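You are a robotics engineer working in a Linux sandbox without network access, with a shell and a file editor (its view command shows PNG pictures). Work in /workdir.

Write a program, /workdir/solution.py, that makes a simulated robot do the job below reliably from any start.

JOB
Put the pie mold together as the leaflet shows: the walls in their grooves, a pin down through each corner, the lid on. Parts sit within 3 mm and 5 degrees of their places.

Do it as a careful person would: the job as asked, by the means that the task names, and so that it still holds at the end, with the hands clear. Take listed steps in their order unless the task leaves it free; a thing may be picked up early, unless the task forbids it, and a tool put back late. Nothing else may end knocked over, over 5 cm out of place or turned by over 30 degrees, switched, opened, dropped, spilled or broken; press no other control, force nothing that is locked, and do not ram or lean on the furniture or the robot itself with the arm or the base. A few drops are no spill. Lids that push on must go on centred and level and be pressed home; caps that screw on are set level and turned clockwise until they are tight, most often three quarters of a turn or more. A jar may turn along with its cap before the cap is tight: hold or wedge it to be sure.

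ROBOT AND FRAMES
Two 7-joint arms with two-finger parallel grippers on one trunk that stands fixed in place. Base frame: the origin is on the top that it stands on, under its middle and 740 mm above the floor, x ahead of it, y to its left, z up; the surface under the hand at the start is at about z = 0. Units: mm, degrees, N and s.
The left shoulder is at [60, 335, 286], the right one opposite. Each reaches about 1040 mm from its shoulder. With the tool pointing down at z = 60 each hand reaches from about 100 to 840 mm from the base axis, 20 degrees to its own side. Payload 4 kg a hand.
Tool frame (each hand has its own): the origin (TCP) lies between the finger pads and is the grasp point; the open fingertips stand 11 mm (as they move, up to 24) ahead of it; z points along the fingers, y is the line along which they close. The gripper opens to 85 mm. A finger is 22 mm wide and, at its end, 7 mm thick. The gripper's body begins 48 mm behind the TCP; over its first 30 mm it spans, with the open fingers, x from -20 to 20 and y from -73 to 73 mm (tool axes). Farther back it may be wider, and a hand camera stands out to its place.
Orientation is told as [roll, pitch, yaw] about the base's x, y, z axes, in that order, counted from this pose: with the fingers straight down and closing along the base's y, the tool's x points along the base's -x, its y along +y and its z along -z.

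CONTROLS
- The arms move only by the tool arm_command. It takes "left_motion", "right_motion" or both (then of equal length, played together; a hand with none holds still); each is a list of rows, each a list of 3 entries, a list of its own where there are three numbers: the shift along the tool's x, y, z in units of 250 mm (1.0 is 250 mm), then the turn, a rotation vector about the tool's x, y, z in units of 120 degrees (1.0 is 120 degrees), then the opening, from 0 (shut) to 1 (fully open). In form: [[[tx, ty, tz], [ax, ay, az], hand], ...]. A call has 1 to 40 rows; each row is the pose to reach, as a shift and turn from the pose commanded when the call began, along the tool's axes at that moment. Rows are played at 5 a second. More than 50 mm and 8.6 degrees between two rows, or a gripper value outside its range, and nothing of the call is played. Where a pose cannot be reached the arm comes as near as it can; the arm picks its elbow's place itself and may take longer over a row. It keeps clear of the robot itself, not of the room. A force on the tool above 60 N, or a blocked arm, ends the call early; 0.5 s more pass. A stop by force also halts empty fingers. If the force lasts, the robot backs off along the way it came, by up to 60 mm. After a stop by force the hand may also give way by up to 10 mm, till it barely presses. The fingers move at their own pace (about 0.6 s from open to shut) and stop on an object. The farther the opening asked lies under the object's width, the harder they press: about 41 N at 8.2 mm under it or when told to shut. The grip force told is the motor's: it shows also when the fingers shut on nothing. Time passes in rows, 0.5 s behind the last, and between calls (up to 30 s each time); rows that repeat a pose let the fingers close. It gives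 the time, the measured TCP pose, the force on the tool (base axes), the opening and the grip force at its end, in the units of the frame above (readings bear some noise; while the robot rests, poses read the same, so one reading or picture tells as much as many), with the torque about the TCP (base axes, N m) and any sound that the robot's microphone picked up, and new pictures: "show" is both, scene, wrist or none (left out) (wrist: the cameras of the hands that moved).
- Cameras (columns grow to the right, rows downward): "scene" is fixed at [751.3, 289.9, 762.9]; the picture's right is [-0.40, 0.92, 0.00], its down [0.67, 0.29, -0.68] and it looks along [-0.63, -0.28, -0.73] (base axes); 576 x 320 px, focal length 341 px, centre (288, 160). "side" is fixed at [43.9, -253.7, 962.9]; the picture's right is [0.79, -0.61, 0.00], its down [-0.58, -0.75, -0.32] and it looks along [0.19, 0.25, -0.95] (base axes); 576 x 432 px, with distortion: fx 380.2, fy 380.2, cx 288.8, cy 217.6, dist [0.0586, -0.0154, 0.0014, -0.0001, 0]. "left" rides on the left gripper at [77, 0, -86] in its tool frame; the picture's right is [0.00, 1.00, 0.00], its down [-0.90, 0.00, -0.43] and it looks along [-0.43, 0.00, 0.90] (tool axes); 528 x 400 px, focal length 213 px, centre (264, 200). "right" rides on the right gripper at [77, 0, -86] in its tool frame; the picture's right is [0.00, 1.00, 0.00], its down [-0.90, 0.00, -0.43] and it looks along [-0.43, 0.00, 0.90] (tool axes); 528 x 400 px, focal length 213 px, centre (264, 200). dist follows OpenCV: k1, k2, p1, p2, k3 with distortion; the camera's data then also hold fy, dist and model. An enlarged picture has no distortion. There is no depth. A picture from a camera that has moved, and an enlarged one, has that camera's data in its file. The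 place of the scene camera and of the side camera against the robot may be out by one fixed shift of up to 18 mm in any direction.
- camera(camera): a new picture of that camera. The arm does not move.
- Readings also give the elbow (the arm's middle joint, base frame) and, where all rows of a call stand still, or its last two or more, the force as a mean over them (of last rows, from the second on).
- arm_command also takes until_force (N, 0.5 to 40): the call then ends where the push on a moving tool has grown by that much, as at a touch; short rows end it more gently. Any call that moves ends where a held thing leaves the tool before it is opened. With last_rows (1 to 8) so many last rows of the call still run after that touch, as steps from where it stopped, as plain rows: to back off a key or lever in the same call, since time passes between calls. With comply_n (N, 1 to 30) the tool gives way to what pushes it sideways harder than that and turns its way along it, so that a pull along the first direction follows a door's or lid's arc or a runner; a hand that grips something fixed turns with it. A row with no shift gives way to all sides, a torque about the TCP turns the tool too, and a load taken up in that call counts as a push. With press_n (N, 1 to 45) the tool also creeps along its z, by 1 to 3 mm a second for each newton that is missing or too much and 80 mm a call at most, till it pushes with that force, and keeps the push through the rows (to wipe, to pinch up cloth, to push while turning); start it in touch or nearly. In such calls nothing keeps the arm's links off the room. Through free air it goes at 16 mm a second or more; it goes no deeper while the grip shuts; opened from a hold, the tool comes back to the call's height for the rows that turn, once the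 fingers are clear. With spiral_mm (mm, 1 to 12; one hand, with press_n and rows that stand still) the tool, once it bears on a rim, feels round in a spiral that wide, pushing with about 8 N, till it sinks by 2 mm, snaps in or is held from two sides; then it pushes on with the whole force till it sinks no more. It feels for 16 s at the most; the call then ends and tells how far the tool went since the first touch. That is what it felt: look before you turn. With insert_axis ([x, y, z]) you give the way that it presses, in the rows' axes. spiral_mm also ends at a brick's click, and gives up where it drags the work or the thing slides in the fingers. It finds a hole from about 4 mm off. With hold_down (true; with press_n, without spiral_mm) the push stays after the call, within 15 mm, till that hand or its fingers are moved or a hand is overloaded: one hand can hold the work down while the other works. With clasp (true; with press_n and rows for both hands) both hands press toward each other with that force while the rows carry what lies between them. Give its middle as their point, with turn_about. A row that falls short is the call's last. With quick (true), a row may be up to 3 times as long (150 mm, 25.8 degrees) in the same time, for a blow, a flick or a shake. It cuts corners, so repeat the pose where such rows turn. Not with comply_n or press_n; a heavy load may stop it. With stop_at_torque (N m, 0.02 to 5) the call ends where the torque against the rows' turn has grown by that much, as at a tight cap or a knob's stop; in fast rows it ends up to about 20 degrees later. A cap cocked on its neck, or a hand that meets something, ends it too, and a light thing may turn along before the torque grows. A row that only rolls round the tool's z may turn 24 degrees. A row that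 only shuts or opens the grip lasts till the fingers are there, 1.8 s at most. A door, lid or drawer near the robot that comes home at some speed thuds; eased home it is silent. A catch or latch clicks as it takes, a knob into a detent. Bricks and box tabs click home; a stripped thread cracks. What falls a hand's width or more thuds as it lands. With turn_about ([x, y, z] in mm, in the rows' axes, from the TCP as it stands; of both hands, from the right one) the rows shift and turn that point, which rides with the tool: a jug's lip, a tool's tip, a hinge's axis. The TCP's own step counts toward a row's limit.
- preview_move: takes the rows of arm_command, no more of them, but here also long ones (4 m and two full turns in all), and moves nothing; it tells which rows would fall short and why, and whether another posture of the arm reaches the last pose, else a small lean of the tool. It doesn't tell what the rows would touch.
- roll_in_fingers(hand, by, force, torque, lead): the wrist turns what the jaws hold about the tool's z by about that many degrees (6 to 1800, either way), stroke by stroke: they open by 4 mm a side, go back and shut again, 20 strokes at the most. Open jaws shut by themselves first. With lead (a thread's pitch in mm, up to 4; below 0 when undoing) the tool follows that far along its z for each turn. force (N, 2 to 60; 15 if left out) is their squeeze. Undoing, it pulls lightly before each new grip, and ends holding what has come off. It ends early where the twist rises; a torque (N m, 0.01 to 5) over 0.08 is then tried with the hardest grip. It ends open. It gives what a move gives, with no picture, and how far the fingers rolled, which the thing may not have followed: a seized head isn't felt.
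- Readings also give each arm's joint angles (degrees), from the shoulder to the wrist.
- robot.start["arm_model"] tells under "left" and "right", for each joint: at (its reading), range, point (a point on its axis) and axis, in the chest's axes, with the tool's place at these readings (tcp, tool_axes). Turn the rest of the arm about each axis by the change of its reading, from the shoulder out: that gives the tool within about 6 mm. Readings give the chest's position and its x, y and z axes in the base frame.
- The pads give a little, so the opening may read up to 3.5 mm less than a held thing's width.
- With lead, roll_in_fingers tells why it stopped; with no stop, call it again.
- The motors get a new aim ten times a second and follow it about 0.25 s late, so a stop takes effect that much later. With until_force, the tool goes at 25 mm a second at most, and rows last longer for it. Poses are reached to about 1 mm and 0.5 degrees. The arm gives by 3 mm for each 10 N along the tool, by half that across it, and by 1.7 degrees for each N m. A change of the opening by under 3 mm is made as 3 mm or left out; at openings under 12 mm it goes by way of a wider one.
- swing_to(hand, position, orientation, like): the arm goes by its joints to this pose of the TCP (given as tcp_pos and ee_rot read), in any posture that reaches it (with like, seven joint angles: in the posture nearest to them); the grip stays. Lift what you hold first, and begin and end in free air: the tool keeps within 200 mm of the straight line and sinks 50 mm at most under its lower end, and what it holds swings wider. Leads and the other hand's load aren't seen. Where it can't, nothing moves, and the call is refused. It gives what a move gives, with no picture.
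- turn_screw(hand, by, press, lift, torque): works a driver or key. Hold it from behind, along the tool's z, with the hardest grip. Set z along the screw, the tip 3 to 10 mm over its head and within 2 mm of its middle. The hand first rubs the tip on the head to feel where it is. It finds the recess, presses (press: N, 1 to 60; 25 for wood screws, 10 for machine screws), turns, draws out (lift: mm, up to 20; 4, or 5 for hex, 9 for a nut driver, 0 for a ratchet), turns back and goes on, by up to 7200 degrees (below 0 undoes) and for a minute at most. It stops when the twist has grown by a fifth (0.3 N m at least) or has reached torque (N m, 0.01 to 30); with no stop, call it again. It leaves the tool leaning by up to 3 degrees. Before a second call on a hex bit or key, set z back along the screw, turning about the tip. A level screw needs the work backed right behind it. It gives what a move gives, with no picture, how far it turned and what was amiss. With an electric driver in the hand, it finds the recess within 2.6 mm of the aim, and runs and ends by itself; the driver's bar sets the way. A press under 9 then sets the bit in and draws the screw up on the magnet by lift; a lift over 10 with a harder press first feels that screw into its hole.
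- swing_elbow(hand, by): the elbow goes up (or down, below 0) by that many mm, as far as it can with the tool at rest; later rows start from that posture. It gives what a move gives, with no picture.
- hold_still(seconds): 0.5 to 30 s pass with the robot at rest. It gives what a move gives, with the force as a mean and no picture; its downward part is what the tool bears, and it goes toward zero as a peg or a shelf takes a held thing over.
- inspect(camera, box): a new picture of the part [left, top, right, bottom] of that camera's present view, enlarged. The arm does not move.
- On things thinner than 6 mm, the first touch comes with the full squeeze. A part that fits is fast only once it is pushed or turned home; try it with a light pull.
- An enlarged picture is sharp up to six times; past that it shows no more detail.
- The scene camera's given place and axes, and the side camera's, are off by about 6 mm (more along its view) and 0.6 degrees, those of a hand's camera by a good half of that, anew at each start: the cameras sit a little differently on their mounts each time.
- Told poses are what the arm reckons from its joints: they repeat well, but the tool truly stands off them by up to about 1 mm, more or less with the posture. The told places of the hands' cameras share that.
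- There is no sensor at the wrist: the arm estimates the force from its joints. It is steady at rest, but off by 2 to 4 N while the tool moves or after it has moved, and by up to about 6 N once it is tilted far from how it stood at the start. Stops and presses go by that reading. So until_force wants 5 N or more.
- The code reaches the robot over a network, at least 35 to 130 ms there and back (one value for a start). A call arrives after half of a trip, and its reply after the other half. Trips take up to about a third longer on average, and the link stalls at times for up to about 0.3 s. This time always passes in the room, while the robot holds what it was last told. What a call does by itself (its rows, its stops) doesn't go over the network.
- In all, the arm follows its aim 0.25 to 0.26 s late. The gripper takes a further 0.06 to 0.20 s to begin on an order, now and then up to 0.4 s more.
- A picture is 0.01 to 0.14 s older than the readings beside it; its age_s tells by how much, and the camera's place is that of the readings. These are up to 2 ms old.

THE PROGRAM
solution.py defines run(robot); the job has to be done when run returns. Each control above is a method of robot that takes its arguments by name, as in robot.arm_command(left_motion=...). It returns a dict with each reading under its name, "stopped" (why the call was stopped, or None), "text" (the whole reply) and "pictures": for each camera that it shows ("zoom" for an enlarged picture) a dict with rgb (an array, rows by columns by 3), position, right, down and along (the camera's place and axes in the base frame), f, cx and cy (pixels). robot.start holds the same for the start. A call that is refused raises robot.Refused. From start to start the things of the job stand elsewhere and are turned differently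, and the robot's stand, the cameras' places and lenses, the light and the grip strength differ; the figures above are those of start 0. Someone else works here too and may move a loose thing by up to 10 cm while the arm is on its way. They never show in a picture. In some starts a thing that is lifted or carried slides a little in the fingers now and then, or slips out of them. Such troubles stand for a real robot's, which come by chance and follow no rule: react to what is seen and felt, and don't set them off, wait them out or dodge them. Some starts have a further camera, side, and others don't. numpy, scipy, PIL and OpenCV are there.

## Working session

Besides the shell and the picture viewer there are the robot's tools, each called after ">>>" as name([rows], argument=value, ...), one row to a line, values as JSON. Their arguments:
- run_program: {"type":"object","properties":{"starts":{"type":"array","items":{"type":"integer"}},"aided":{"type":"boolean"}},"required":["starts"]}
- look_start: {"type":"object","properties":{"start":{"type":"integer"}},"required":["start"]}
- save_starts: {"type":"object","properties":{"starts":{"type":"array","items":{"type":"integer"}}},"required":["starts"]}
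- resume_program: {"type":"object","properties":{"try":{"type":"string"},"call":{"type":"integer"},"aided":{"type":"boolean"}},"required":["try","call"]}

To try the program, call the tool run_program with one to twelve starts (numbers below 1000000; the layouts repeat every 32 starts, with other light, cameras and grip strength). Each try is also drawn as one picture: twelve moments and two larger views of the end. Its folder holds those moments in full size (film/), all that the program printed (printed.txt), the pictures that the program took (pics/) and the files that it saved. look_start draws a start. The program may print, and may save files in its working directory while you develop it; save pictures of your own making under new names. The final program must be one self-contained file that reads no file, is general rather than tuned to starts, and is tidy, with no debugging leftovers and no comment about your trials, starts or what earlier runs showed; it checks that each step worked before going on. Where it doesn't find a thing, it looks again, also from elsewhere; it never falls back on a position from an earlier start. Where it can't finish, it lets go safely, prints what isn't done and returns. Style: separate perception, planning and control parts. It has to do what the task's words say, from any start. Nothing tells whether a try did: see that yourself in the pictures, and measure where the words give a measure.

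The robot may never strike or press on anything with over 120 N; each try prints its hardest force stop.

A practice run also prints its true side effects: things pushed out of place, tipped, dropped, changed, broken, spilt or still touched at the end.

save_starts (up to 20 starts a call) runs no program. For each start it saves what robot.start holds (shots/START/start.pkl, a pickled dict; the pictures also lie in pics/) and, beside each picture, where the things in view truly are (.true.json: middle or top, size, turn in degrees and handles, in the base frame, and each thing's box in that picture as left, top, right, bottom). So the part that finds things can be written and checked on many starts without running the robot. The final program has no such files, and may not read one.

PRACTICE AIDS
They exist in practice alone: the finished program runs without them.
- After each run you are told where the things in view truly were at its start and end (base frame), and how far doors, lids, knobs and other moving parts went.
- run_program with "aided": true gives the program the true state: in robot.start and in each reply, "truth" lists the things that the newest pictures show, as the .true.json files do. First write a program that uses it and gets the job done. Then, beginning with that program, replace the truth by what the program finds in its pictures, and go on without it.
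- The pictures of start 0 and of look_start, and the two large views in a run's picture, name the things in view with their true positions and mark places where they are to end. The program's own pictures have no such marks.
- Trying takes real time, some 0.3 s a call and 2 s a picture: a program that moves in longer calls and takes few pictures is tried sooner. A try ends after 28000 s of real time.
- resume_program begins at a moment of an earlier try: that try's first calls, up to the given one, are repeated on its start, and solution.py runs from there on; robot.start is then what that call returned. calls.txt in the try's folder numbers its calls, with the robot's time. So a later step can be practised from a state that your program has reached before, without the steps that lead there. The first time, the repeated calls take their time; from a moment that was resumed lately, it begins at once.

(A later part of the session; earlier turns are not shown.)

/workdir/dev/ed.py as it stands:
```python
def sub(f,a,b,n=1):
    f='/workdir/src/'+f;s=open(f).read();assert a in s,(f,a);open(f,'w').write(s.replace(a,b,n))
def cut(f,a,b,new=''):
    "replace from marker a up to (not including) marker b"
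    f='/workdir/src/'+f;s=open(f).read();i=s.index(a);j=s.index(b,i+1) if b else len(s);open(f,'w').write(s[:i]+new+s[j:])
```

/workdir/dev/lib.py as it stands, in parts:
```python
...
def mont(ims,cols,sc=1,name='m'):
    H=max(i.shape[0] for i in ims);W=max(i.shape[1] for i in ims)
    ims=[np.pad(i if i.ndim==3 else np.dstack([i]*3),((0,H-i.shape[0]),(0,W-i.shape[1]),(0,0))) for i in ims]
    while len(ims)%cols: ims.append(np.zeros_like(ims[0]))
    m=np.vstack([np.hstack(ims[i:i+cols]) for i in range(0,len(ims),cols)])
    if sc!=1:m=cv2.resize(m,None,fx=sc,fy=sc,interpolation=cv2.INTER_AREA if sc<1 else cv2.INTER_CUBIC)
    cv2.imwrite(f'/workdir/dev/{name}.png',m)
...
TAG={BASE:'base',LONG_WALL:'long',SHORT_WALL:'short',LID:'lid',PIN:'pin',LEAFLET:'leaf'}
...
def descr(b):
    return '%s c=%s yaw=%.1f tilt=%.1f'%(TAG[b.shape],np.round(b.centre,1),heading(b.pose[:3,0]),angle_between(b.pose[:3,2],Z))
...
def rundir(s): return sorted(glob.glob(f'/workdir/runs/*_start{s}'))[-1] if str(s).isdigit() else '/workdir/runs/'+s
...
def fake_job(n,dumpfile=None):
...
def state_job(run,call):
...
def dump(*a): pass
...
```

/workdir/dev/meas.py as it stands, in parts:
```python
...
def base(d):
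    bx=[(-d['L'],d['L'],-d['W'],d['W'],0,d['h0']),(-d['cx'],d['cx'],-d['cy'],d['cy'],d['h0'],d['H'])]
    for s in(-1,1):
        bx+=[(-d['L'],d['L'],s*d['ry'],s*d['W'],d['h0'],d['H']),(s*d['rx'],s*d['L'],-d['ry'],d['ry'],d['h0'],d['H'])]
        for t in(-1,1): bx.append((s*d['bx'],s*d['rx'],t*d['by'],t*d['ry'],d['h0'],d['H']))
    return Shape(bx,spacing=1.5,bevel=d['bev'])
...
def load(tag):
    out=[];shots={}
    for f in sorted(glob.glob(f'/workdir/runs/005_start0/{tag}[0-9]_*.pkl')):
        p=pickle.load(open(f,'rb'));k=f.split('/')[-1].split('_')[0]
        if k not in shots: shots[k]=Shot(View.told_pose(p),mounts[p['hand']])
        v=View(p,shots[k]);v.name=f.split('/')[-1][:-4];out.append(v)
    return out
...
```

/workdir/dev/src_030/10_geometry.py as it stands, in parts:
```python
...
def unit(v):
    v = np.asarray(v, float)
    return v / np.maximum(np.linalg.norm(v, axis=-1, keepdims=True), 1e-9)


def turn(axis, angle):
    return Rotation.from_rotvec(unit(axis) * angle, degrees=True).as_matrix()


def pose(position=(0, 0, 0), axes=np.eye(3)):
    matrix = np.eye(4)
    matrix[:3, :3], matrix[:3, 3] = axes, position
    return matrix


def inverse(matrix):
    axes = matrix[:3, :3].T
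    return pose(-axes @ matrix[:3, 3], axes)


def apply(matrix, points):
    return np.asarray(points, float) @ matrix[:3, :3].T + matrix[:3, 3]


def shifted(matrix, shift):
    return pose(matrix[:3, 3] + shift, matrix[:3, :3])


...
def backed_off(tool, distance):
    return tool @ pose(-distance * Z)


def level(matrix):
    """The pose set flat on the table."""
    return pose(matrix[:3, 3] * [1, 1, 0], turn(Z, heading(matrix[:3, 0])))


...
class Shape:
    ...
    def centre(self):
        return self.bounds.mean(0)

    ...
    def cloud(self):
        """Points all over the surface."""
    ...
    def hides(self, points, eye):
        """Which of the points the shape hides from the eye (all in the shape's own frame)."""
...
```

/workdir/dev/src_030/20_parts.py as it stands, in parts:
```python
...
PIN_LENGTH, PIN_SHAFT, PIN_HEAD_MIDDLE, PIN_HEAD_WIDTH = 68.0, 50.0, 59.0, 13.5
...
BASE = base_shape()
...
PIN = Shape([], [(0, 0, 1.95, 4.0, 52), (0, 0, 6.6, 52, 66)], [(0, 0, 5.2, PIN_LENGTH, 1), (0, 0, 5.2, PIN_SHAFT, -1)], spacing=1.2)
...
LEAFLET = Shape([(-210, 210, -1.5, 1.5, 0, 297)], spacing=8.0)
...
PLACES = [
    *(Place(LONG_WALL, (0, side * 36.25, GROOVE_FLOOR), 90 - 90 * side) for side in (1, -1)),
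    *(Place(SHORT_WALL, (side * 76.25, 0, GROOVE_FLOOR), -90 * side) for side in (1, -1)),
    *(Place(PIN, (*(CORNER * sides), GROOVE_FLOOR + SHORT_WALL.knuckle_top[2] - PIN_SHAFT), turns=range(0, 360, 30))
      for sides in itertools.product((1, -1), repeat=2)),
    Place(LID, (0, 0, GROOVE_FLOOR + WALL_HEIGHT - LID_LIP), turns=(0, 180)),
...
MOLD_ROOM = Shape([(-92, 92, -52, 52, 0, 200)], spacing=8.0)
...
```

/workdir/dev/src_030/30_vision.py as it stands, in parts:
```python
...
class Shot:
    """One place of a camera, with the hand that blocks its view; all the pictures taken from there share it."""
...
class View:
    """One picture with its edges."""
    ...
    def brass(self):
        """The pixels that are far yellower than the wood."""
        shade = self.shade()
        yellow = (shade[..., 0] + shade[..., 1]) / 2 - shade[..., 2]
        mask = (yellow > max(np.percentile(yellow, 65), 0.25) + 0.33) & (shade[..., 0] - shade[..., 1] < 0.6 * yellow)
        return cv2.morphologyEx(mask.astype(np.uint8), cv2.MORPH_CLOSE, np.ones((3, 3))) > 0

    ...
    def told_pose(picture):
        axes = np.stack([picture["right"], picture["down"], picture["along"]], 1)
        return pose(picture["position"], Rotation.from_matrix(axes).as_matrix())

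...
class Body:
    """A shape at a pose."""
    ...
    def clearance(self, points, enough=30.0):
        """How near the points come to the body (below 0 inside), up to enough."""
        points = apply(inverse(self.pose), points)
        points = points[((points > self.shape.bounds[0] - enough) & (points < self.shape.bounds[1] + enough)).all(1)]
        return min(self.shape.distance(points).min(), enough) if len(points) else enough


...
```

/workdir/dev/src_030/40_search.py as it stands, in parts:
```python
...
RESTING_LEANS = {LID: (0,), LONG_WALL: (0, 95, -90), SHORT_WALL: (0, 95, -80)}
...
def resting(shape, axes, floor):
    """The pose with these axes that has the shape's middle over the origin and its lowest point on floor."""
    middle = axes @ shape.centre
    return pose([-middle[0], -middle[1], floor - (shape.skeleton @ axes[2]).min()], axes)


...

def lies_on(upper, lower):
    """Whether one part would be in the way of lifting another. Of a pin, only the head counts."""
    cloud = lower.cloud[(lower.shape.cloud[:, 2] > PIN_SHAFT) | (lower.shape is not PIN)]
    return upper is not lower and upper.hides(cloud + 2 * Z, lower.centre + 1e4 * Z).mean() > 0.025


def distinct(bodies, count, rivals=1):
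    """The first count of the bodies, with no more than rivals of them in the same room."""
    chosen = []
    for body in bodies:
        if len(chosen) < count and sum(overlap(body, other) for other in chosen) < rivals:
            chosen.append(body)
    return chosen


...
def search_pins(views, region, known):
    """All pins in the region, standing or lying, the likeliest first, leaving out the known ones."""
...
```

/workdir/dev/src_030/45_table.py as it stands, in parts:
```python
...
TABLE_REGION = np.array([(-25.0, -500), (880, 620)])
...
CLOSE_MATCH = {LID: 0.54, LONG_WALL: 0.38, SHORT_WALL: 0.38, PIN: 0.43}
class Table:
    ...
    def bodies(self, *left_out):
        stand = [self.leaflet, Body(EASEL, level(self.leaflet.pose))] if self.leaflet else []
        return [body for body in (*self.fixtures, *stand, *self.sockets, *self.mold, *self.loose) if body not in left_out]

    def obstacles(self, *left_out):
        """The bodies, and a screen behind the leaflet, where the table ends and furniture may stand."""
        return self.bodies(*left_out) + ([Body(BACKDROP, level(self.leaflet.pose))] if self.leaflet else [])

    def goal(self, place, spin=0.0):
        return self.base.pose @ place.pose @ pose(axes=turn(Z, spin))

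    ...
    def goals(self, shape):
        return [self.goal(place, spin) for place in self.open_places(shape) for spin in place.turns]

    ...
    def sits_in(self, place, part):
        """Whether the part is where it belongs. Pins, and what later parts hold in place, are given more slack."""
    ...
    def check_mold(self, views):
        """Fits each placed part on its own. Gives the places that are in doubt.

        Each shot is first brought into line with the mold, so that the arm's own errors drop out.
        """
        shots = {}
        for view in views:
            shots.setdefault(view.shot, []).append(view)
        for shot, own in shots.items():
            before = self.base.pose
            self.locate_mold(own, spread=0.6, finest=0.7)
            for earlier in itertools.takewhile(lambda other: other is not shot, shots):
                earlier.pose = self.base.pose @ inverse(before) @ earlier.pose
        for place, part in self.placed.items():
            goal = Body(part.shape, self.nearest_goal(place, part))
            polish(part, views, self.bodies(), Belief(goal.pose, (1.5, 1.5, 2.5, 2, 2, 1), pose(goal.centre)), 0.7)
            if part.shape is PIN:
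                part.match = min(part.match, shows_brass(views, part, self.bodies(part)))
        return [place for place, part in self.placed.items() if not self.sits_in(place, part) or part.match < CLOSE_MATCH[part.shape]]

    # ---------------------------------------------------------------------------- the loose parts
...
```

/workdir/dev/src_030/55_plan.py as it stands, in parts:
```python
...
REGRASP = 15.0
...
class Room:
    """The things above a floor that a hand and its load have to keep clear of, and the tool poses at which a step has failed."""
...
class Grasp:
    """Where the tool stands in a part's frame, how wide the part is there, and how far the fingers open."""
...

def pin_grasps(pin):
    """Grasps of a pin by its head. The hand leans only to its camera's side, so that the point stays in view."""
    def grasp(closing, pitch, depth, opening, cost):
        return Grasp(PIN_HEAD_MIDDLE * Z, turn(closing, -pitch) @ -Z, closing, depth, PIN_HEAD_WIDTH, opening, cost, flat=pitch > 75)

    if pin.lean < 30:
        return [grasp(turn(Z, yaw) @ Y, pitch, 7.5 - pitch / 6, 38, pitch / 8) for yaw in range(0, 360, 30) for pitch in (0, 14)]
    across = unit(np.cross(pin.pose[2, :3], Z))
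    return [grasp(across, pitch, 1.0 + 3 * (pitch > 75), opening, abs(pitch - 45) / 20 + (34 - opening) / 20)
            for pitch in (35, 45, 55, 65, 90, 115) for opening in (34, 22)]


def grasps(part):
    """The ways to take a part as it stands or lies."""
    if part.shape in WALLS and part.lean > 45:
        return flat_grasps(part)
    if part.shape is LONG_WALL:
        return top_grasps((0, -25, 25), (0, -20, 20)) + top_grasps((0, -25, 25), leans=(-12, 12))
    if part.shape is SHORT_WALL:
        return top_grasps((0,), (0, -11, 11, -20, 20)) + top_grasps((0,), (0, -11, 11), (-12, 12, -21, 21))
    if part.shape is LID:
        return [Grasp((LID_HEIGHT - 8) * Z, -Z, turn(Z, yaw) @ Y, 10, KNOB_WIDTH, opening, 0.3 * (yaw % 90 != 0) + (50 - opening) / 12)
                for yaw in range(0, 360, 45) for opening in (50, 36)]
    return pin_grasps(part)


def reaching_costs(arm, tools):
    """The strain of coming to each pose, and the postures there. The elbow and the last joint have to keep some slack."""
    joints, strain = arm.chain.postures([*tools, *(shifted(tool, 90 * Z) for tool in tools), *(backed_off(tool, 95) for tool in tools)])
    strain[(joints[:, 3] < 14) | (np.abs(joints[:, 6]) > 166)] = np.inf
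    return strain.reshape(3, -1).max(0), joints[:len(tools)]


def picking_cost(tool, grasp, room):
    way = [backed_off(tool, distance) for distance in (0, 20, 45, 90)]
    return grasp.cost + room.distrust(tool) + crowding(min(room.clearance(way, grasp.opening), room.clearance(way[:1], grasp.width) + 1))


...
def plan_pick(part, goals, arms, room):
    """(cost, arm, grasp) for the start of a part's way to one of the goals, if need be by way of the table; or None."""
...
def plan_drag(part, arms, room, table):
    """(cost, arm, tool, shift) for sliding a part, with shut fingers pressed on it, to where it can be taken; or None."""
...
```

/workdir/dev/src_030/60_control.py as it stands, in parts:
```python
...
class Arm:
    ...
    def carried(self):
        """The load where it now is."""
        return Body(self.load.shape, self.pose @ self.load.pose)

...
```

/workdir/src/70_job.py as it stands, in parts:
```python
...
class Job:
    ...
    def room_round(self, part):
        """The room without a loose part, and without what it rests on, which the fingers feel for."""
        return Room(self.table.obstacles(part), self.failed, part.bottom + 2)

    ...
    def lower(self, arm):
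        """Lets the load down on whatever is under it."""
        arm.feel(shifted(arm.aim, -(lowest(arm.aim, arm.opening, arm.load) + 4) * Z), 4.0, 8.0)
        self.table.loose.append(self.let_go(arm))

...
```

View /workdir/dev/m.png

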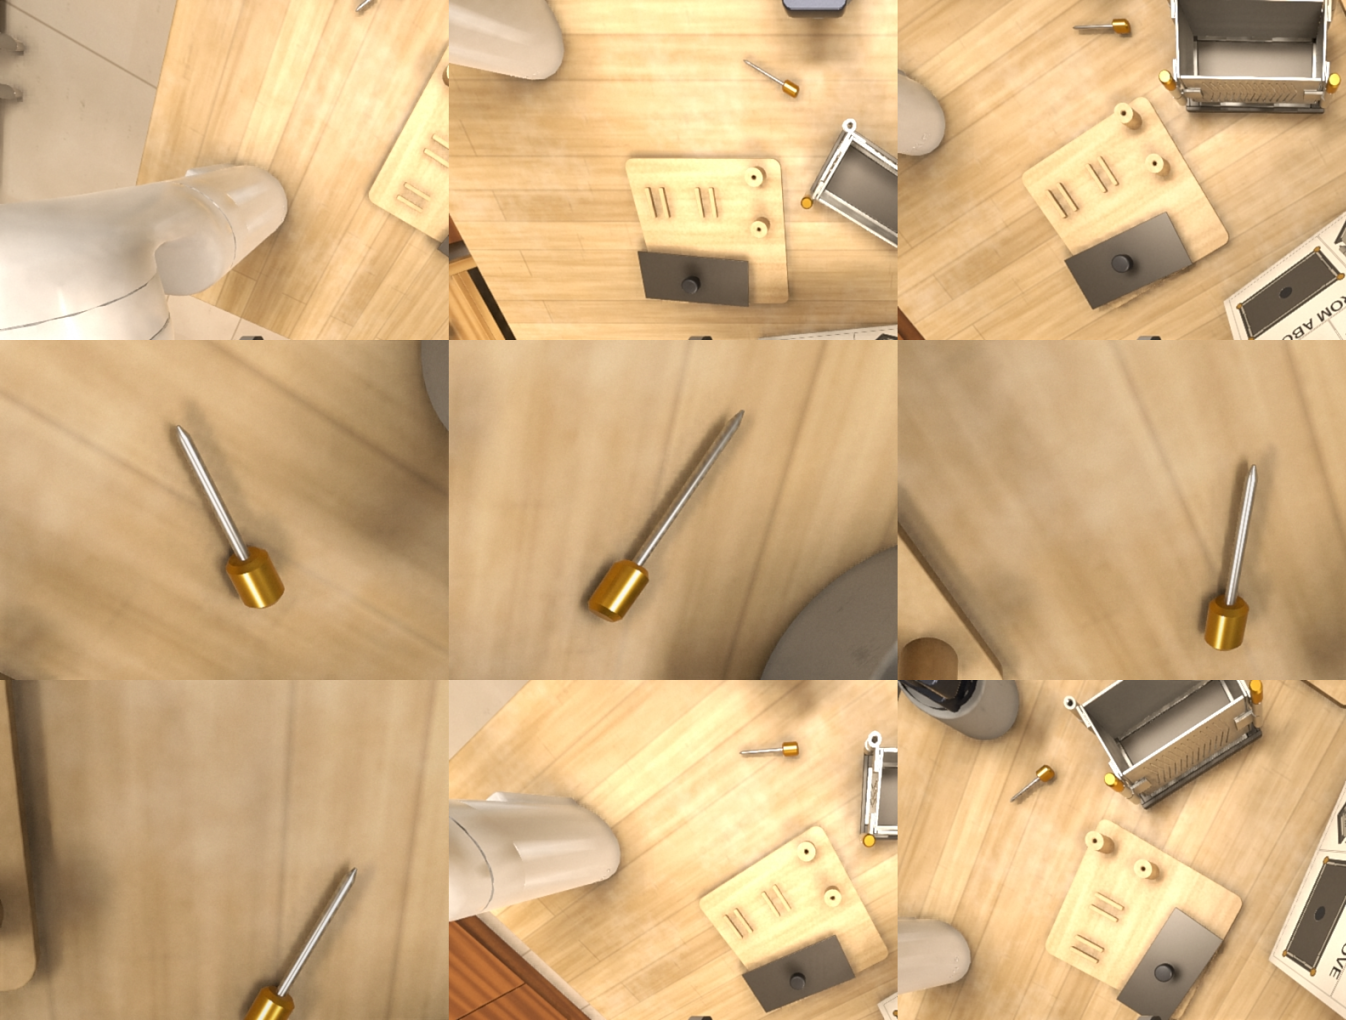

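```bash
cd /workdir; sed -n 764,800p runs/030_start201/calls.txt | cut -c1-120 | tr '\n' ';'; cat >> dev/lib.py <<'EOF'
def pic_view(run,n):
    d=json.load(open(rundir(run)+'/pics/%03d_zoom.json'%n));d['rgb']=cv2.imread(rundir(run)+'/pics/%03d_zoom.png'%n)[:,:,::-1]
    return View(d,Shot(View.told_pose(d)))
EOF
cat > dev/t1.py <<'EOF'
exec(open('/workdir/dev/lib.py').read())
job=fake_job(201%32);t=job.table
t.base=Body(BASE,pose((237,84,0),turn(Z,-120)))
for p in PLACES[:7]: t.placed[p]=Body(p.shape,t.goal(p))
t.leaflet=Body(LEAFLET,pose((462,105,3),turn(Z,-83)@turn(X,-30)))
for ns in ((760,764),(779,783),(858,863),(878,882),(959,963)):
    views=[pic_view(201,n) for n in ns]
    pin=search_pins(views,TABLE_REGION,[])
    if not pin: print('none');continue
    pin=pin[0];print(descr(pin),pin.pose[:3,2])
    room=job.room_round(pin)
    if ns[0]!=760: print(plan_pick(pin,t.goals(PIN),job.arms,room));continue
    for g in grasps(pin)[::2]:
        tool=pin.pose@g.entry
        print(g.flat,g.opening,tool[:3,2].round(2),tool[:3,0].round(2),'pick %.1f'%picking_cost(tool,g,room),[ (reaching_costs(a,[tool])[0].round(1),reaching_costs(a,[tool])[1].round()) for a in job.arms])
print(job.arms[0].chain.limits)
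EOF
python dev/t1.py
```

```text
764 1174.6 s inspect;765 1178.0 s swing_to;766 1181.8 s swing_to;767 1181.9 s preview_move;768 1184.5 s arm_command;769 1185.6 s hold_still;770 1185.8 s inspect;771 1185.9 s inspect;772 1186.1 s inspect;773 1186.3 s preview_move;774 1189.9 s arm_command;775 1191.0 s hold_still;776 1191.2 s inspect;777 1191.3 s inspect;778 1191.5 s inspect;779 1191.7 s preview_move;780 1193.5 s arm_command;781 1194.6 s hold_still;782 1194.8 s inspect;783 1194.9 s inspect;784 1195.1 s inspect;785 1195.3 s preview_move;786 1197.7 s arm_command;787 1198.8 s hold_still;788 1198.9 s inspect;789 1199.1 s inspect;790 1199.2 s inspect;791 1211.3 s preview_move;792 1214.4 s arm_command;793 1215.5 s hold_still;794 1215.6 s inspect;795 1215.9 s preview_move;796 1219.8 s arm_command;797 1220.9 s hold_still;798 1221.0 s inspect;799 1223.9 s preview_move;800 1226.9 s arm_command;none
none
none
pin c=[ 95.5 -74.7   3.2] yaw=64.6 tilt=87.7 [0.44 0.9  0.04]
None
none
[[-175.  175.]
 [-126.  126.]
 [-175.  175.]
 [   2.  145.]
 [-175.  175.]
 [-117.  117.]
 [-175.  175.]]
```

```bash
cd /workdir; cat > dev/t1.py <<'EOF'
exec(open('/workdir/dev/lib.py').read())
ims=[]
for n in (760,764,779,783,787,791,858,863,878,882,959,963):
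    v=pic_view(201,n);im=v.rgb[:,:,::-1].copy()
    c,_=cv2.findContours(v.brass.astype(np.uint8),cv2.RETR_LIST,cv2.CHAIN_APPROX_NONE);cv2.drawContours(im,c,-1,(255,0,0),2)
    cv2.putText(im,str(n),(5,30),0,1,(0,0,0),2);ims.append(im)
mont(ims,4,0.6)
EOF
python dev/t1.py; cat runs/030_start201/calls.txt | awk '{print $1,$4,$5,$6,$7,$8,$9,$10}' | sed -n 815,860p | tr '\n' ';'
```

```text
815 arm_command      ;816 arm_command      ;817 preview_move      ;818 arm_command      ;819 arm_command      ;820 hold_still      ;821 inspect      ;822 preview_move      ;823 arm_command      ;824 hold_still      ;825 inspect      ;826 preview_move      ;827 arm_command      ;828 hold_still      ;829 inspect      ;830 preview_move      ;831 arm_command      ;832 hold_still      ;833 inspect      ;834 arm_command      ;835 arm_command      ;836 swing_to      ;837 swing_to      ;838 preview_move      ;839 arm_command      ;840 hold_still      ;841 inspect      ;842 inspect      ;843 inspect      ;844 preview_move      ;845 arm_command      ;846 hold_still      ;847 inspect      ;848 inspect      ;849 inspect      ;850 preview_move      ;851 arm_command      ;852 hold_still      ;853 inspect      ;854 inspect      ;855 inspect      ;856 preview_move      ;857 arm_command      ;858 hold_still      ;859 inspect      ;860 inspect      ;
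```

View /workdir/dev/m.png

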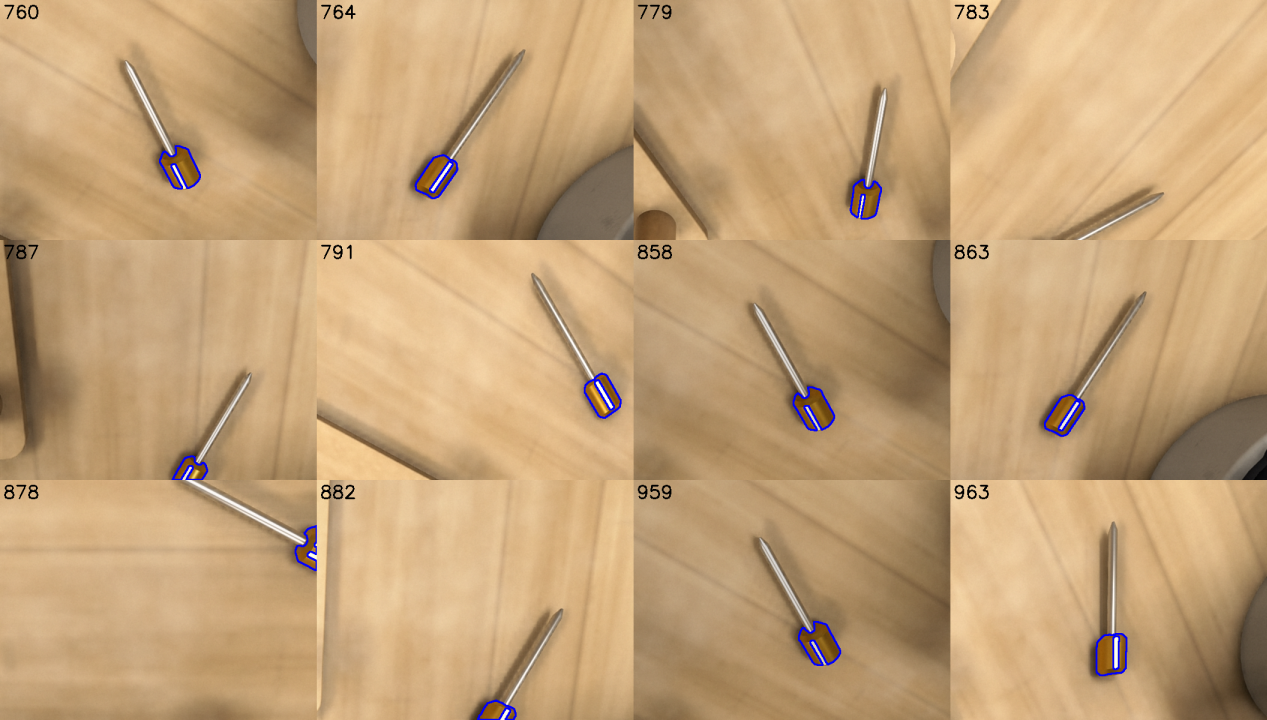

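```bash
cd /workdir; cat > dev/t1.py <<'EOF'
exec(open('/workdir/dev/lib.py').read())
job=fake_job(201%32);t=job.table
t.base=Body(BASE,pose((237,84,0),turn(Z,-120)))
for p in PLACES[:7]: t.placed[p]=Body(p.shape,t.goal(p))
t.leaflet=Body(LEAFLET,pose((462,105,3),turn(Z,-83)@turn(X,-30)))
pin=Body(PIN,shifted(resting(PIN,turn(Z,64)@turn(Y,88),0),(104,-58,0)));print(descr(pin),pin.pose[:3,2])
room=job.room_round(pin)
for g in grasps(pin)[::2]:
    tool=pin.pose@g.entry
    print(g.flat,g.opening,tool[:3,2].round(2),tool[:3,0].round(2),'pick %.1f'%picking_cost(tool,g,room),[ (reaching_costs(a,[tool])[0].round(1),reaching_costs(a,[tool])[1].round()) for a in job.arms])
    way = [backed_off(tool, distance) for distance in (0, 20, 45, 90)]
    cl=[(round(Room([b],(),pin.bottom+2).clearance(way,g.opening),1),TAG.get(b.shape,'?'),b.centre.round()) for b in t.obstacles(pin) if (b.cloud[:,2]>pin.bottom+2).any()]
    print('    ',sorted(cl,key=lambda c:c[0])[:2])
EOF
python dev/t1.py
```

```text
pin c=[104. -58.   6.] yaw=64.0 tilt=88.0 [0.44 0.9  0.03]
False 34 [-0.35 -0.72 -0.6 ] [-0.26 -0.54  0.8 ] pick inf [(array([inf]), array([[ 71.,  65.,  -1.,  80.,  -6.,  87., 175.]])), (array([inf]), array([[-10., 100., -68., 147., -37., -40., 142.]]))]
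     [(np.float64(-20.0), 'pin', array([157.,  33.,  54.])), (np.float64(-19.8), 'short', array([197.,  14.,  37.]))]
False 34 [-0.3  -0.61 -0.73] [-0.32 -0.66  0.68] pick inf [(array([inf]), array([[ 72.,  57.,  -1.,  90.,  -5.,  75., 174.]])), (array([inf]), array([[  4.,  82., -66., 147., -36., -40., 121.]]))]
     [(np.float64(-18.3), 'pin', array([157.,  33.,  54.])), (np.float64(-8.9), 'short', array([197.,  14.,  37.]))]
False 34 [-0.24 -0.49 -0.84] [-0.37 -0.75  0.54] pick inf [(array([inf]), array([[ 72.,  50.,  -2., 101.,  -4.,  62., 173.]])), (array([inf]), array([[ 19.,  60., -54., 144., -32., -28.,  98.]]))]
     [(np.float64(-6.8), 'pin', array([157.,  33.,  54.])), (np.float64(-2.9), 'long', array([202., 104.,  37.]))]
False 34 [-0.17 -0.35 -0.92] [-0.4  -0.83  0.39] pick inf [(array([inf]), array([[ 73.,  43.,  -2., 111.,  -4.,  49., 172.]])), (array([1.4]), array([[ 40.,  42., -35., 138., -26., -11.,  78.]]))]
     [(np.float64(-5.3), 'pin', array([157.,  33.,  54.])), (np.float64(-2.3), '?', array([  9.,   0., 450.]))]
True 34 [ 0.02  0.03 -1.  ] [-0.44 -0.9  -0.03] pick inf [(array([2.8]), array([[ 80.,  32.,   1., 136.,   1.,  10., 163.]])), (array([0.3]), array([[ 83.,  37.,   1., 119.,   2.,  26.,  32.]]))]
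     [(np.float64(-8.0), '?', array([  9.,   0., 450.])), (30.0, '?', array([  60., -330.,  170.]))]
True 34 [ 0.2   0.41 -0.89] [-0.39 -0.8  -0.45] pick inf [(array([inf]), array([[118.,  50.,  41., 162.,  21., -52., 131.]])), (array([inf]), array([[94., 50.,  5., 96.,  9., 60., 20.]]))]
     [(np.float64(-6.2), '?', array([  9.,   0., 450.])), (np.float64(21.0), '?', array([  60., -330.,  170.]))]
```

View /workdir/runs/030_start202/film.png

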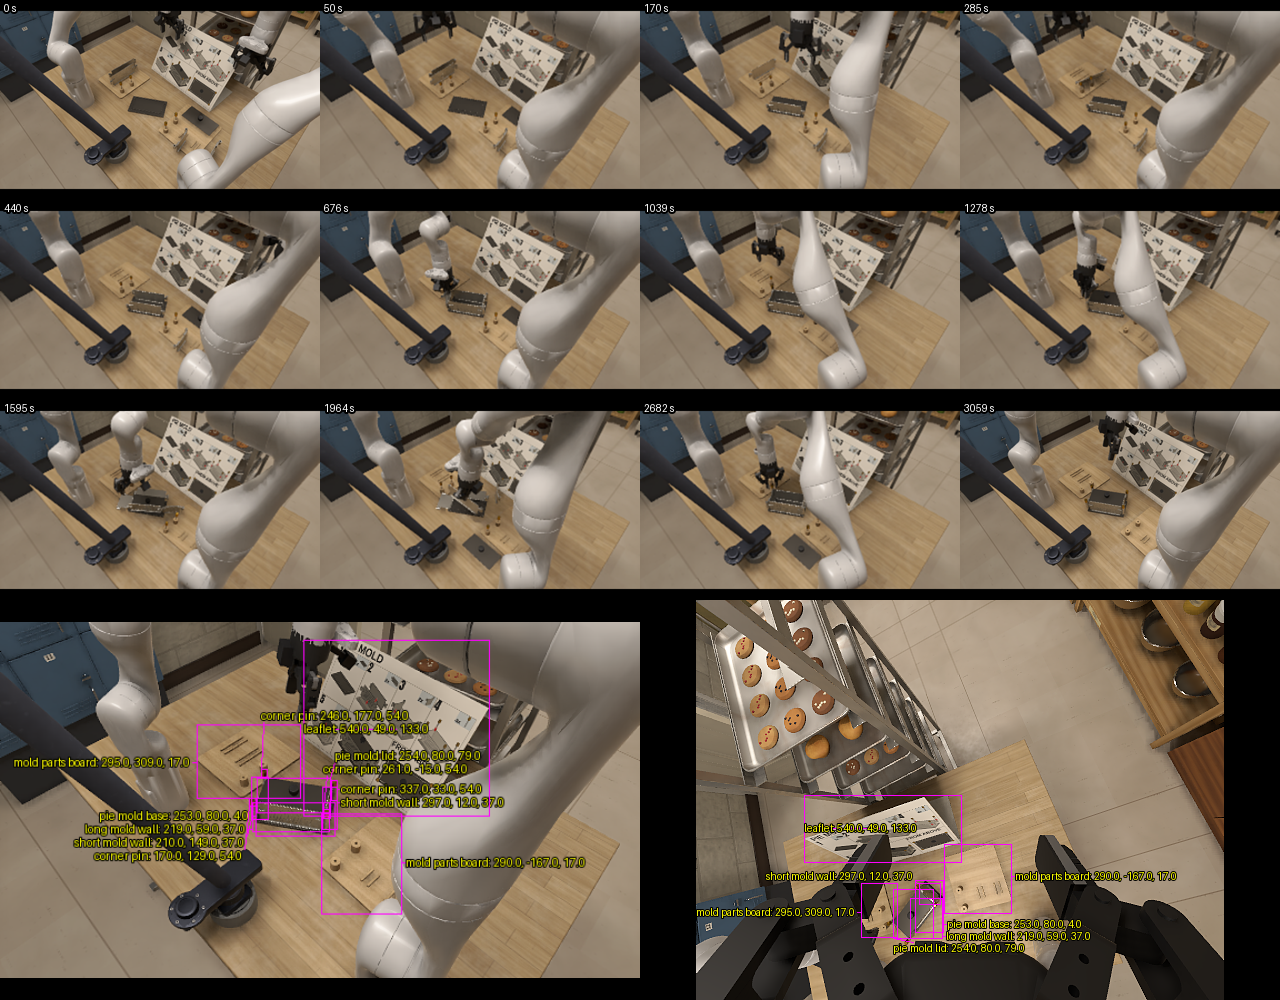

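```bash
cd /workdir; cat runs/030_start202/printed.txt; ls runs/030_start202/pics | wc -l; python - <<'EOF'
import json,glob,numpy as np
# list the surveys by picture number
fs=sorted(glob.glob('/workdir/runs/030_start202/pics/*_zoom.json'),key=lambda f:int(f.split('/')[-1].split('_')[0]))
out=[];last=False
for f in fs:
    d=json.load(open(f));n=int(f.split('/')[-1].split('_')[0]);hi=d['position'][2]>415 and d['f']<400
    if hi!=last: out.append(('S' if hi else 'e')+str(n))
    last=hi
print(out)
EOF
```

```text
setback: the left arm was stopped: stopped in row 7 (left hand): the held thing left the tool; the commanded pose is now the measured one
setback: the left arm was stopped: stopped in row 4 (left hand): the held thing left the tool; the commanded pose is now the measured one
a long wall does not sit in its place
setback: a lid is not where it seemed
a long wall does not sit in its place
setback: a long wall is not where it seemed
the pie mold is together
900
['S19', 'e78', 'S185', 'e240', 'S348', 'e402', 'S1093', 'e1144', 'S1304', 'e1355']
```

```bash
cd /workdir; cat > dev/t1.py <<'EOF'
exec(open('/workdir/dev/lib.py').read())
d='/workdir/runs/030_start202/pics/'
ns=sorted(int(f.split('/')[-1].split('_')[0]) for f in glob.glob(d+'*_zoom.png'))
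ns=[n for n in ns if 985<n<1093];print(ns)
ims=[]
for n in ns[-20:]:
    im=cv2.imread(d+'%03d_zoom.png'%n);im=(255*(im/255.)**0.7).astype(np.uint8);cv2.putText(im,str(n),(5,30),0,1,(0,0,255),2);ims.append(im)
mont(ims,5,0.58)
EOF
python dev/t1.py
```

```text
[987, 991, 1001, 1006, 1007, 1014, 1015, 1030, 1034, 1039, 1046, 1051, 1052, 1056, 1057, 1072, 1077, 1081, 1085]
```

View /workdir/dev/m.png

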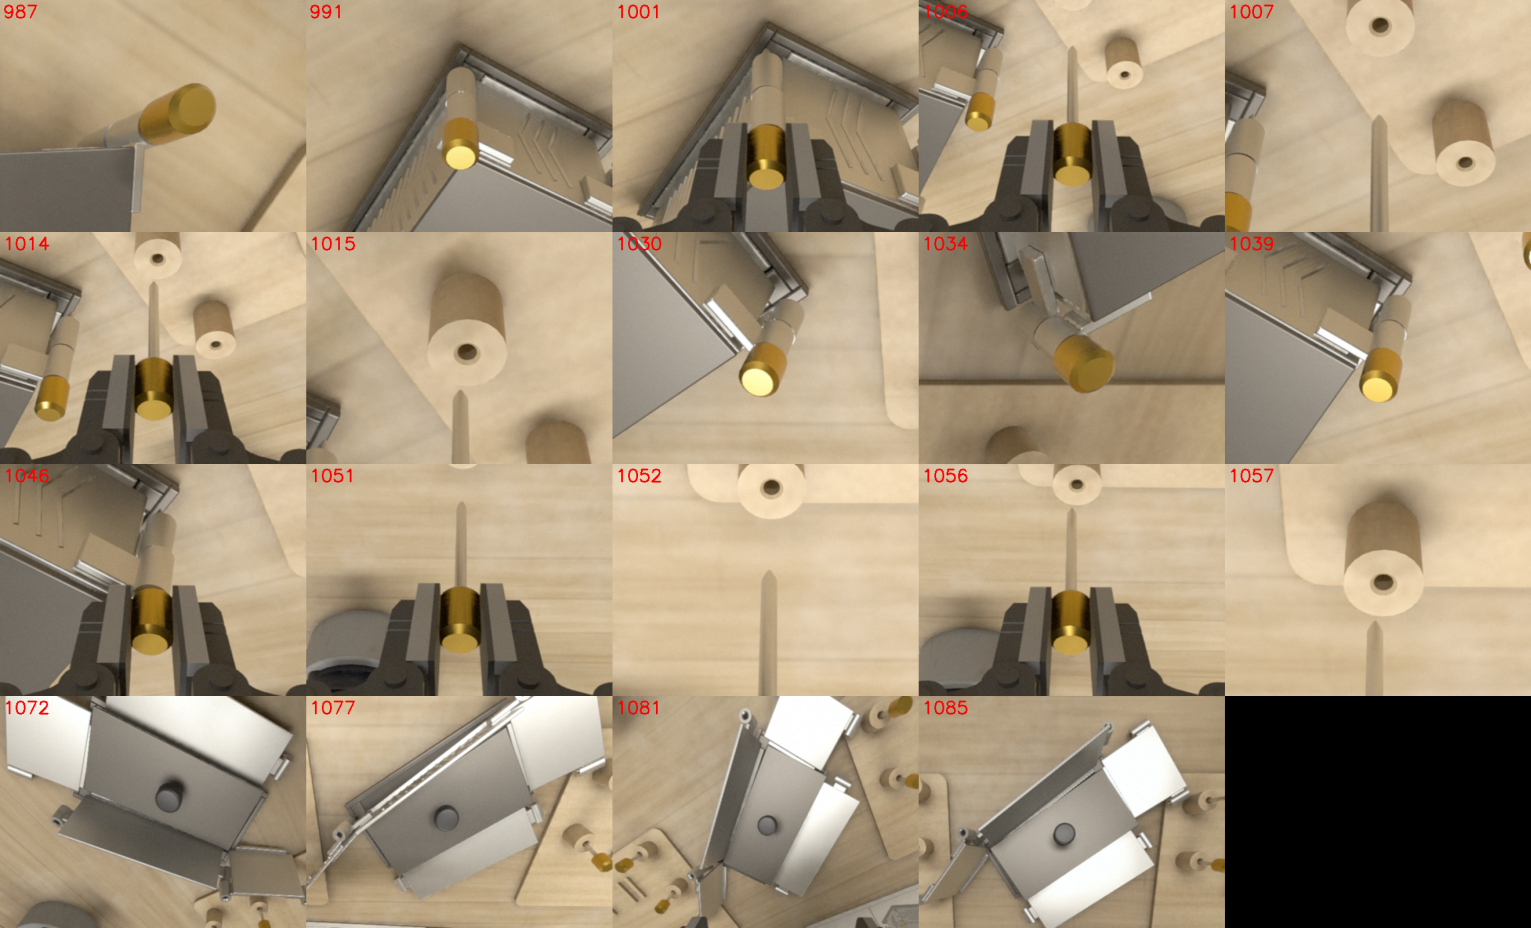

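```bash
cd /workdir; cat > dev/t1.py <<'EOF'
exec(open('/workdir/dev/lib.py').read())
d='/workdir/runs/030_start202/pics/'
ns=sorted(int(f.split('/')[-1].split('_')[0]) for f in glob.glob(d+'*_zoom.png'))
ns=[n for n in ns if 850<n<915];print(ns)
ims=[]
for n in ns[-12:]:
    im=cv2.imread(d+'%03d_zoom.png'%n);im=(255*(im/255.)**0.7).astype(np.uint8);cv2.putText(im,str(n),(5,30),0,1,(0,0,255),2);ims.append(im)
mont(ims,4,0.7)
EOF
python dev/t1.py
```

```text
[857, 858, 866, 867, 881, 886, 890, 895, 899, 903, 907]
```

View /workdir/dev/m.png

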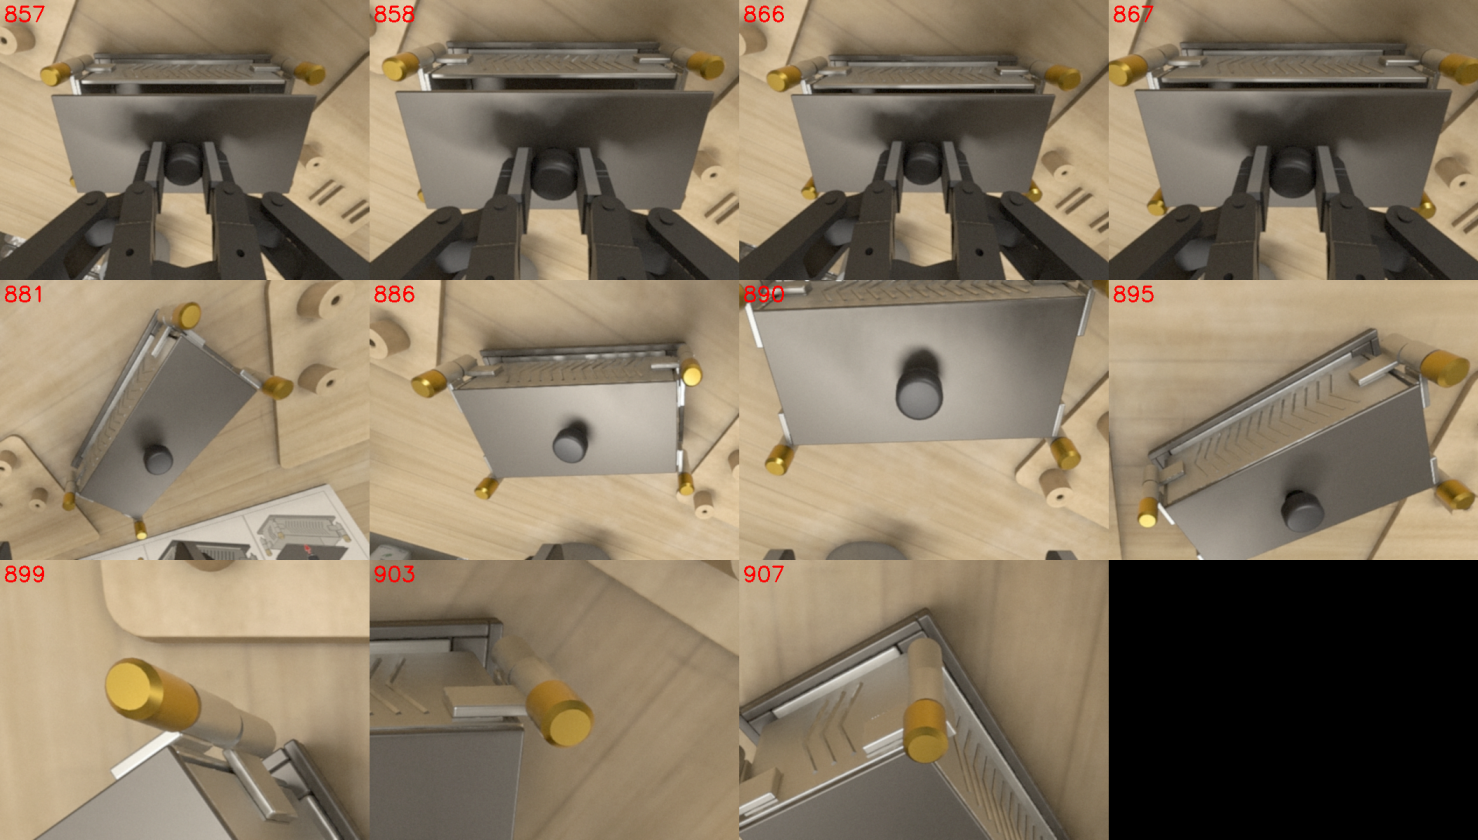

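```bash
cd /workdir; cat > dev/e.py <<'EOF'
exec(open('/workdir/dev/ed.py').read())
sub('45_table.py',"""        return [place for place, part in self.placed.items() if not self.sits_in(place, part) or part.match < CLOSE_MATCH[part.shape]]
""","""        sure = [place for place, part in self.placed.items() if self.sits_in(place, part) and part.match >= CLOSE_MATCH[part.shape]]
        pinned = [wall for place in sure if place.shape is PIN for wall in place.footing]
        return [place for place in self.placed if place not in sure + pinned]
""")
sub('45_table.py',"""Gives the places that are in doubt.

""","""Gives the places that are in doubt; a seated pin vouches for its two walls.

""")
cut('40_search.py',"def lies_on(upper, lower):","def distinct(",'''def lies_on(upper, lower):
    """Whether one part would be in the way of lifting another; if each seems to be, the higher one is."""
    def covers(first, second):
        cloud = second.cloud[(second.shape.cloud[:, 2] > PIN_SHAFT) | (second.shape is not PIN)]
        return first.hides(cloud + 2 * Z, second.centre + 1e4 * Z).mean() > 0.025

    return upper is not lower and covers(upper, lower) and (upper.centre[2] > lower.centre[2] or not covers(lower, upper))


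''')
cut('55_plan.py',"def pin_grasps(pin):","def grasps(part):",'''def pin_grasps(pin):
    """Grasps of a pin by its head. Unless the grasp is flat, the hand leans so that its camera keeps the point in view."""
    def grasp(across, side, pitch, depth, opening, cost):
        return Grasp(PIN_HEAD_MIDDLE * Z, turn(across, -pitch) @ -Z, side * across, depth, PIN_HEAD_WIDTH, opening, cost, flat=depth == 4)

    if pin.lean < 30:
        return [grasp(turn(Z, yaw) @ Y, 1, pitch, 7.5 - pitch / 6, 38, pitch / 8) for yaw in range(0, 360, 30) for pitch in (0, 14)]
    across = unit(np.cross(pin.pose[2, :3], Z))
    ways = [(1, pitch, 1.0) for pitch in (35, 45, 55, 65)] + [(side, pitch, 4.0) for side in (1, -1) for pitch in (65, 90, 115)]
    return [grasp(across, side, pitch, depth, opening, abs(pitch - 45) / 20 + (34 - opening) / 20)
            for side, pitch, depth in ways for opening in (34, 22)]


''')
EOF
python dev/e.py; ls runs/025_start*/ -d; ls runs/025_start70/state* 2>/dev/null | tr '\n' ' '; ls runs/028_start128/state* | tr '\n' ' '
```

```text
runs/025_start50/
runs/025_start51/
runs/025_start53/
runs/025_start54/
runs/025_start55/
runs/025_start56/
runs/025_start57/
runs/025_start58/
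runs/025_start59/
runs/025_start60/
runs/025_start61/
runs/025_start62/
runs/028_start128/state_0061.z runs/028_start128/state_0131.z runs/028_start128/state_0150.z runs/028_start128/state_0197.z runs/028_start128/state_0221.z runs/028_start128/state_0268.z runs/028_start128/state_0287.z runs/028_start128/state_0383.z runs/028_start128/state_0454.z runs/028_start128/state_0473.z runs/028_start128/state_0545.z runs/028_start128/state_0634.z runs/028_start128/state_0819.z runs/028_start128/state_0837.z runs/028_start128/state_0848.z runs/028_start128/state_0951.z runs/028_start128/state_0969.z runs/028_start128/state_0981.z runs/028_start128/state_1018.z runs/028_start128/state_1031.z runs/028_start128/state_1069.z runs/028_start128/state_1083.z runs/028_start128/state_1107.z runs/028_start128/state_1131.z runs/028_start128/state_1154.z runs/028_start128/state_1176.z runs/028_start128/state_1200.z runs/028_start128/state_1222.z runs/028_start128/state_1244.z runs/028_start128/state_1263.z runs/028_start128/state_1284.z runs/028_start128/state_1303.z runs/028_start128/state_1325.z runs/028_start128/state_1347.z runs/028_start128/state_1370.z runs/028_start128/state_1389.z runs/028_start128/state_1413.z runs/028_start128/state_1435.z runs/028_start128/state_1459.z runs/028_start128/state_1478.z runs/028_start128/state_1500.z runs/028_start128/state_1522.z runs/028_start128/state_1546.z runs/028_start128/state_1568.z runs/028_start128/state_1592.z runs/028_start128/state_1614.z runs/028_start128/state_1638.z runs/028_start128/state_1657.z runs/028_start128/state_1681.z runs/028_start128/state_1703.z runs/028_start128/state_1725.z runs/028_start128/state_1795.z runs/028_start128/state_1808.z runs/028_start128/state_1831.z runs/028_start128/state_1876.z runs/028_start128/state_1901.z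 runs/028_start128/state_1946.z runs/028_start128/state_1967.z runs/028_start128/state_2037.z runs/028_start128/state_2075.z runs/028_start128/state_2148.z runs/028_start128/state_2168.z runs/028_start128/state_2202.z runs/028_start128/state_2225.z runs/028_start128/state_2257.z runs/028_start128/state_2280.z runs/028_start128/state_2310.z runs/028_start128/state_2389.z runs/028_start128/state_2416.z runs/028_start128/state_2458.z runs/028_start128/state_2566.z runs/028_start128/state_2586.z 
```

```bash
cd /workdir; cat > dev/e.py <<'EOF'
exec(open('/workdir/dev/ed.py').read())
cut('55_plan.py',"def pin_grasps(pin):","def grasps(part):",'''def pin_grasps(pin):
    """Grasps of a pin by its head. Unless the grasp is flat, the hand leans so that its camera keeps the point in view."""
    def grasp(across, pitch, depth, opening, cost, side=1, flat=False):
        return Grasp(PIN_HEAD_MIDDLE * Z, turn(across, -pitch) @ -Z, side * across, depth, PIN_HEAD_WIDTH, opening, cost, flat=flat)

    if pin.lean < 30:
        return [grasp(turn(Z, yaw) @ Y, pitch, 7.5 - pitch / 6, 38, pitch / 8) for yaw in range(0, 360, 30) for pitch in (0, 14)]
    across = unit(np.cross(pin.pose[2, :3], Z))
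    ways = [(pitch, 1, False) for pitch in (35, 45, 55, 65)] + [(pitch, side, True) for pitch in (65, 90, 115) for side in (1, -1)]
    return [grasp(across, pitch, 1 + 3 * (pitch > 75), opening, abs(pitch - 45) / 20 + (34 - opening) / 20, side, flat)
            for pitch, side, flat in ways for opening in (34, 22)]


''')
EOF
python dev/e.py; cat > dev/t_mc.py <<'EOF'
exec(open('/workdir/dev/lib.py').read())
import multiprocessing as mp
want=sys.argv[1];N=int(sys.argv[2])
def one(args):
    run,call=args
    job,T=state_job(run,call);t=job.table
    for k,v in dict(phantoms=[]).items(): t.__dict__.setdefault(k,v)
    arm=next((a for a in job.arms if a.load),None)
    if not arm or TAG[arm.load.shape]!=want or arm.grasp.flat: return []
    shape=arm.load.shape;a=arm.carried.centre[:2];arm.load=None
    for x in job.arms: x.parked=True
    r=np.random.default_rng(call);out=[]
    others=t.bodies()
    while len(out)<N:
        xy=a+r.random()*(t.base.centre[:2]-a)+r.normal(0,65 if shape is PIN else 35,2)
        lean=88 if shape is PIN else r.choice(RESTING_LEANS[shape][1:] or (0,))
        b=Body(shape,shifted(resting(shape,turn(Z,r.uniform(0,360))@turn(X,lean),0),(*xy,0)))
        if min(o.clearance(b.cloud) for o in others)<0.5 or xy[0]<0: continue
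        if t.leaflet and apply(inverse(level(t.leaflet.pose)),b.cloud)[:,1].max()>0: continue
        if Body(MOLD_ROOM,t.base.pose).clearance(b.centre[None])<0: continue
        t.loose.append(b);room=job.room_round(b)
        p=plan_pick(b,t.goals(shape),job.arms,room);kind='direct'
        if p and p[0]>REGRASP: kind='via'
        if not p:
            kind='drag' if plan_drag(b,job.arms,room,t) else 'NONE'
        near=min(((o.clearance(b.cloud,60),TAG.get(o.shape,[k for k,v in globals().items() if v is o.shape][0])) for o in others),key=lambda q:q[0])
        out.append((kind,run,call,b.pose,descr(b),near));t.loose.remove(b)
    return out
jobs=[(f.split('/')[-2],int(f[-6:-2])) for f in sorted(glob.glob('/workdir/runs/025_start*/state_*.z'))]
with mp.Pool(2) as P: R=sum(P.map(one,jobs,4),[])
import collections;print(want,collections.Counter(r[0] for r in R))
for r in R:
    if r[0] in sys.argv[3:]: print(r[0],r[1],r[2],r[4],'%.0f %s'%r[5])
pickle.dump(R,open('/workdir/dev/mc_%s.pkl'%want,'wb'))
EOF
time python dev/t_mc.py pin 8 NONE drag
```

```text
Still running in the background as job /tmp/bash_jobs.1000/3b0b1ecae78a (pid 25690).
```

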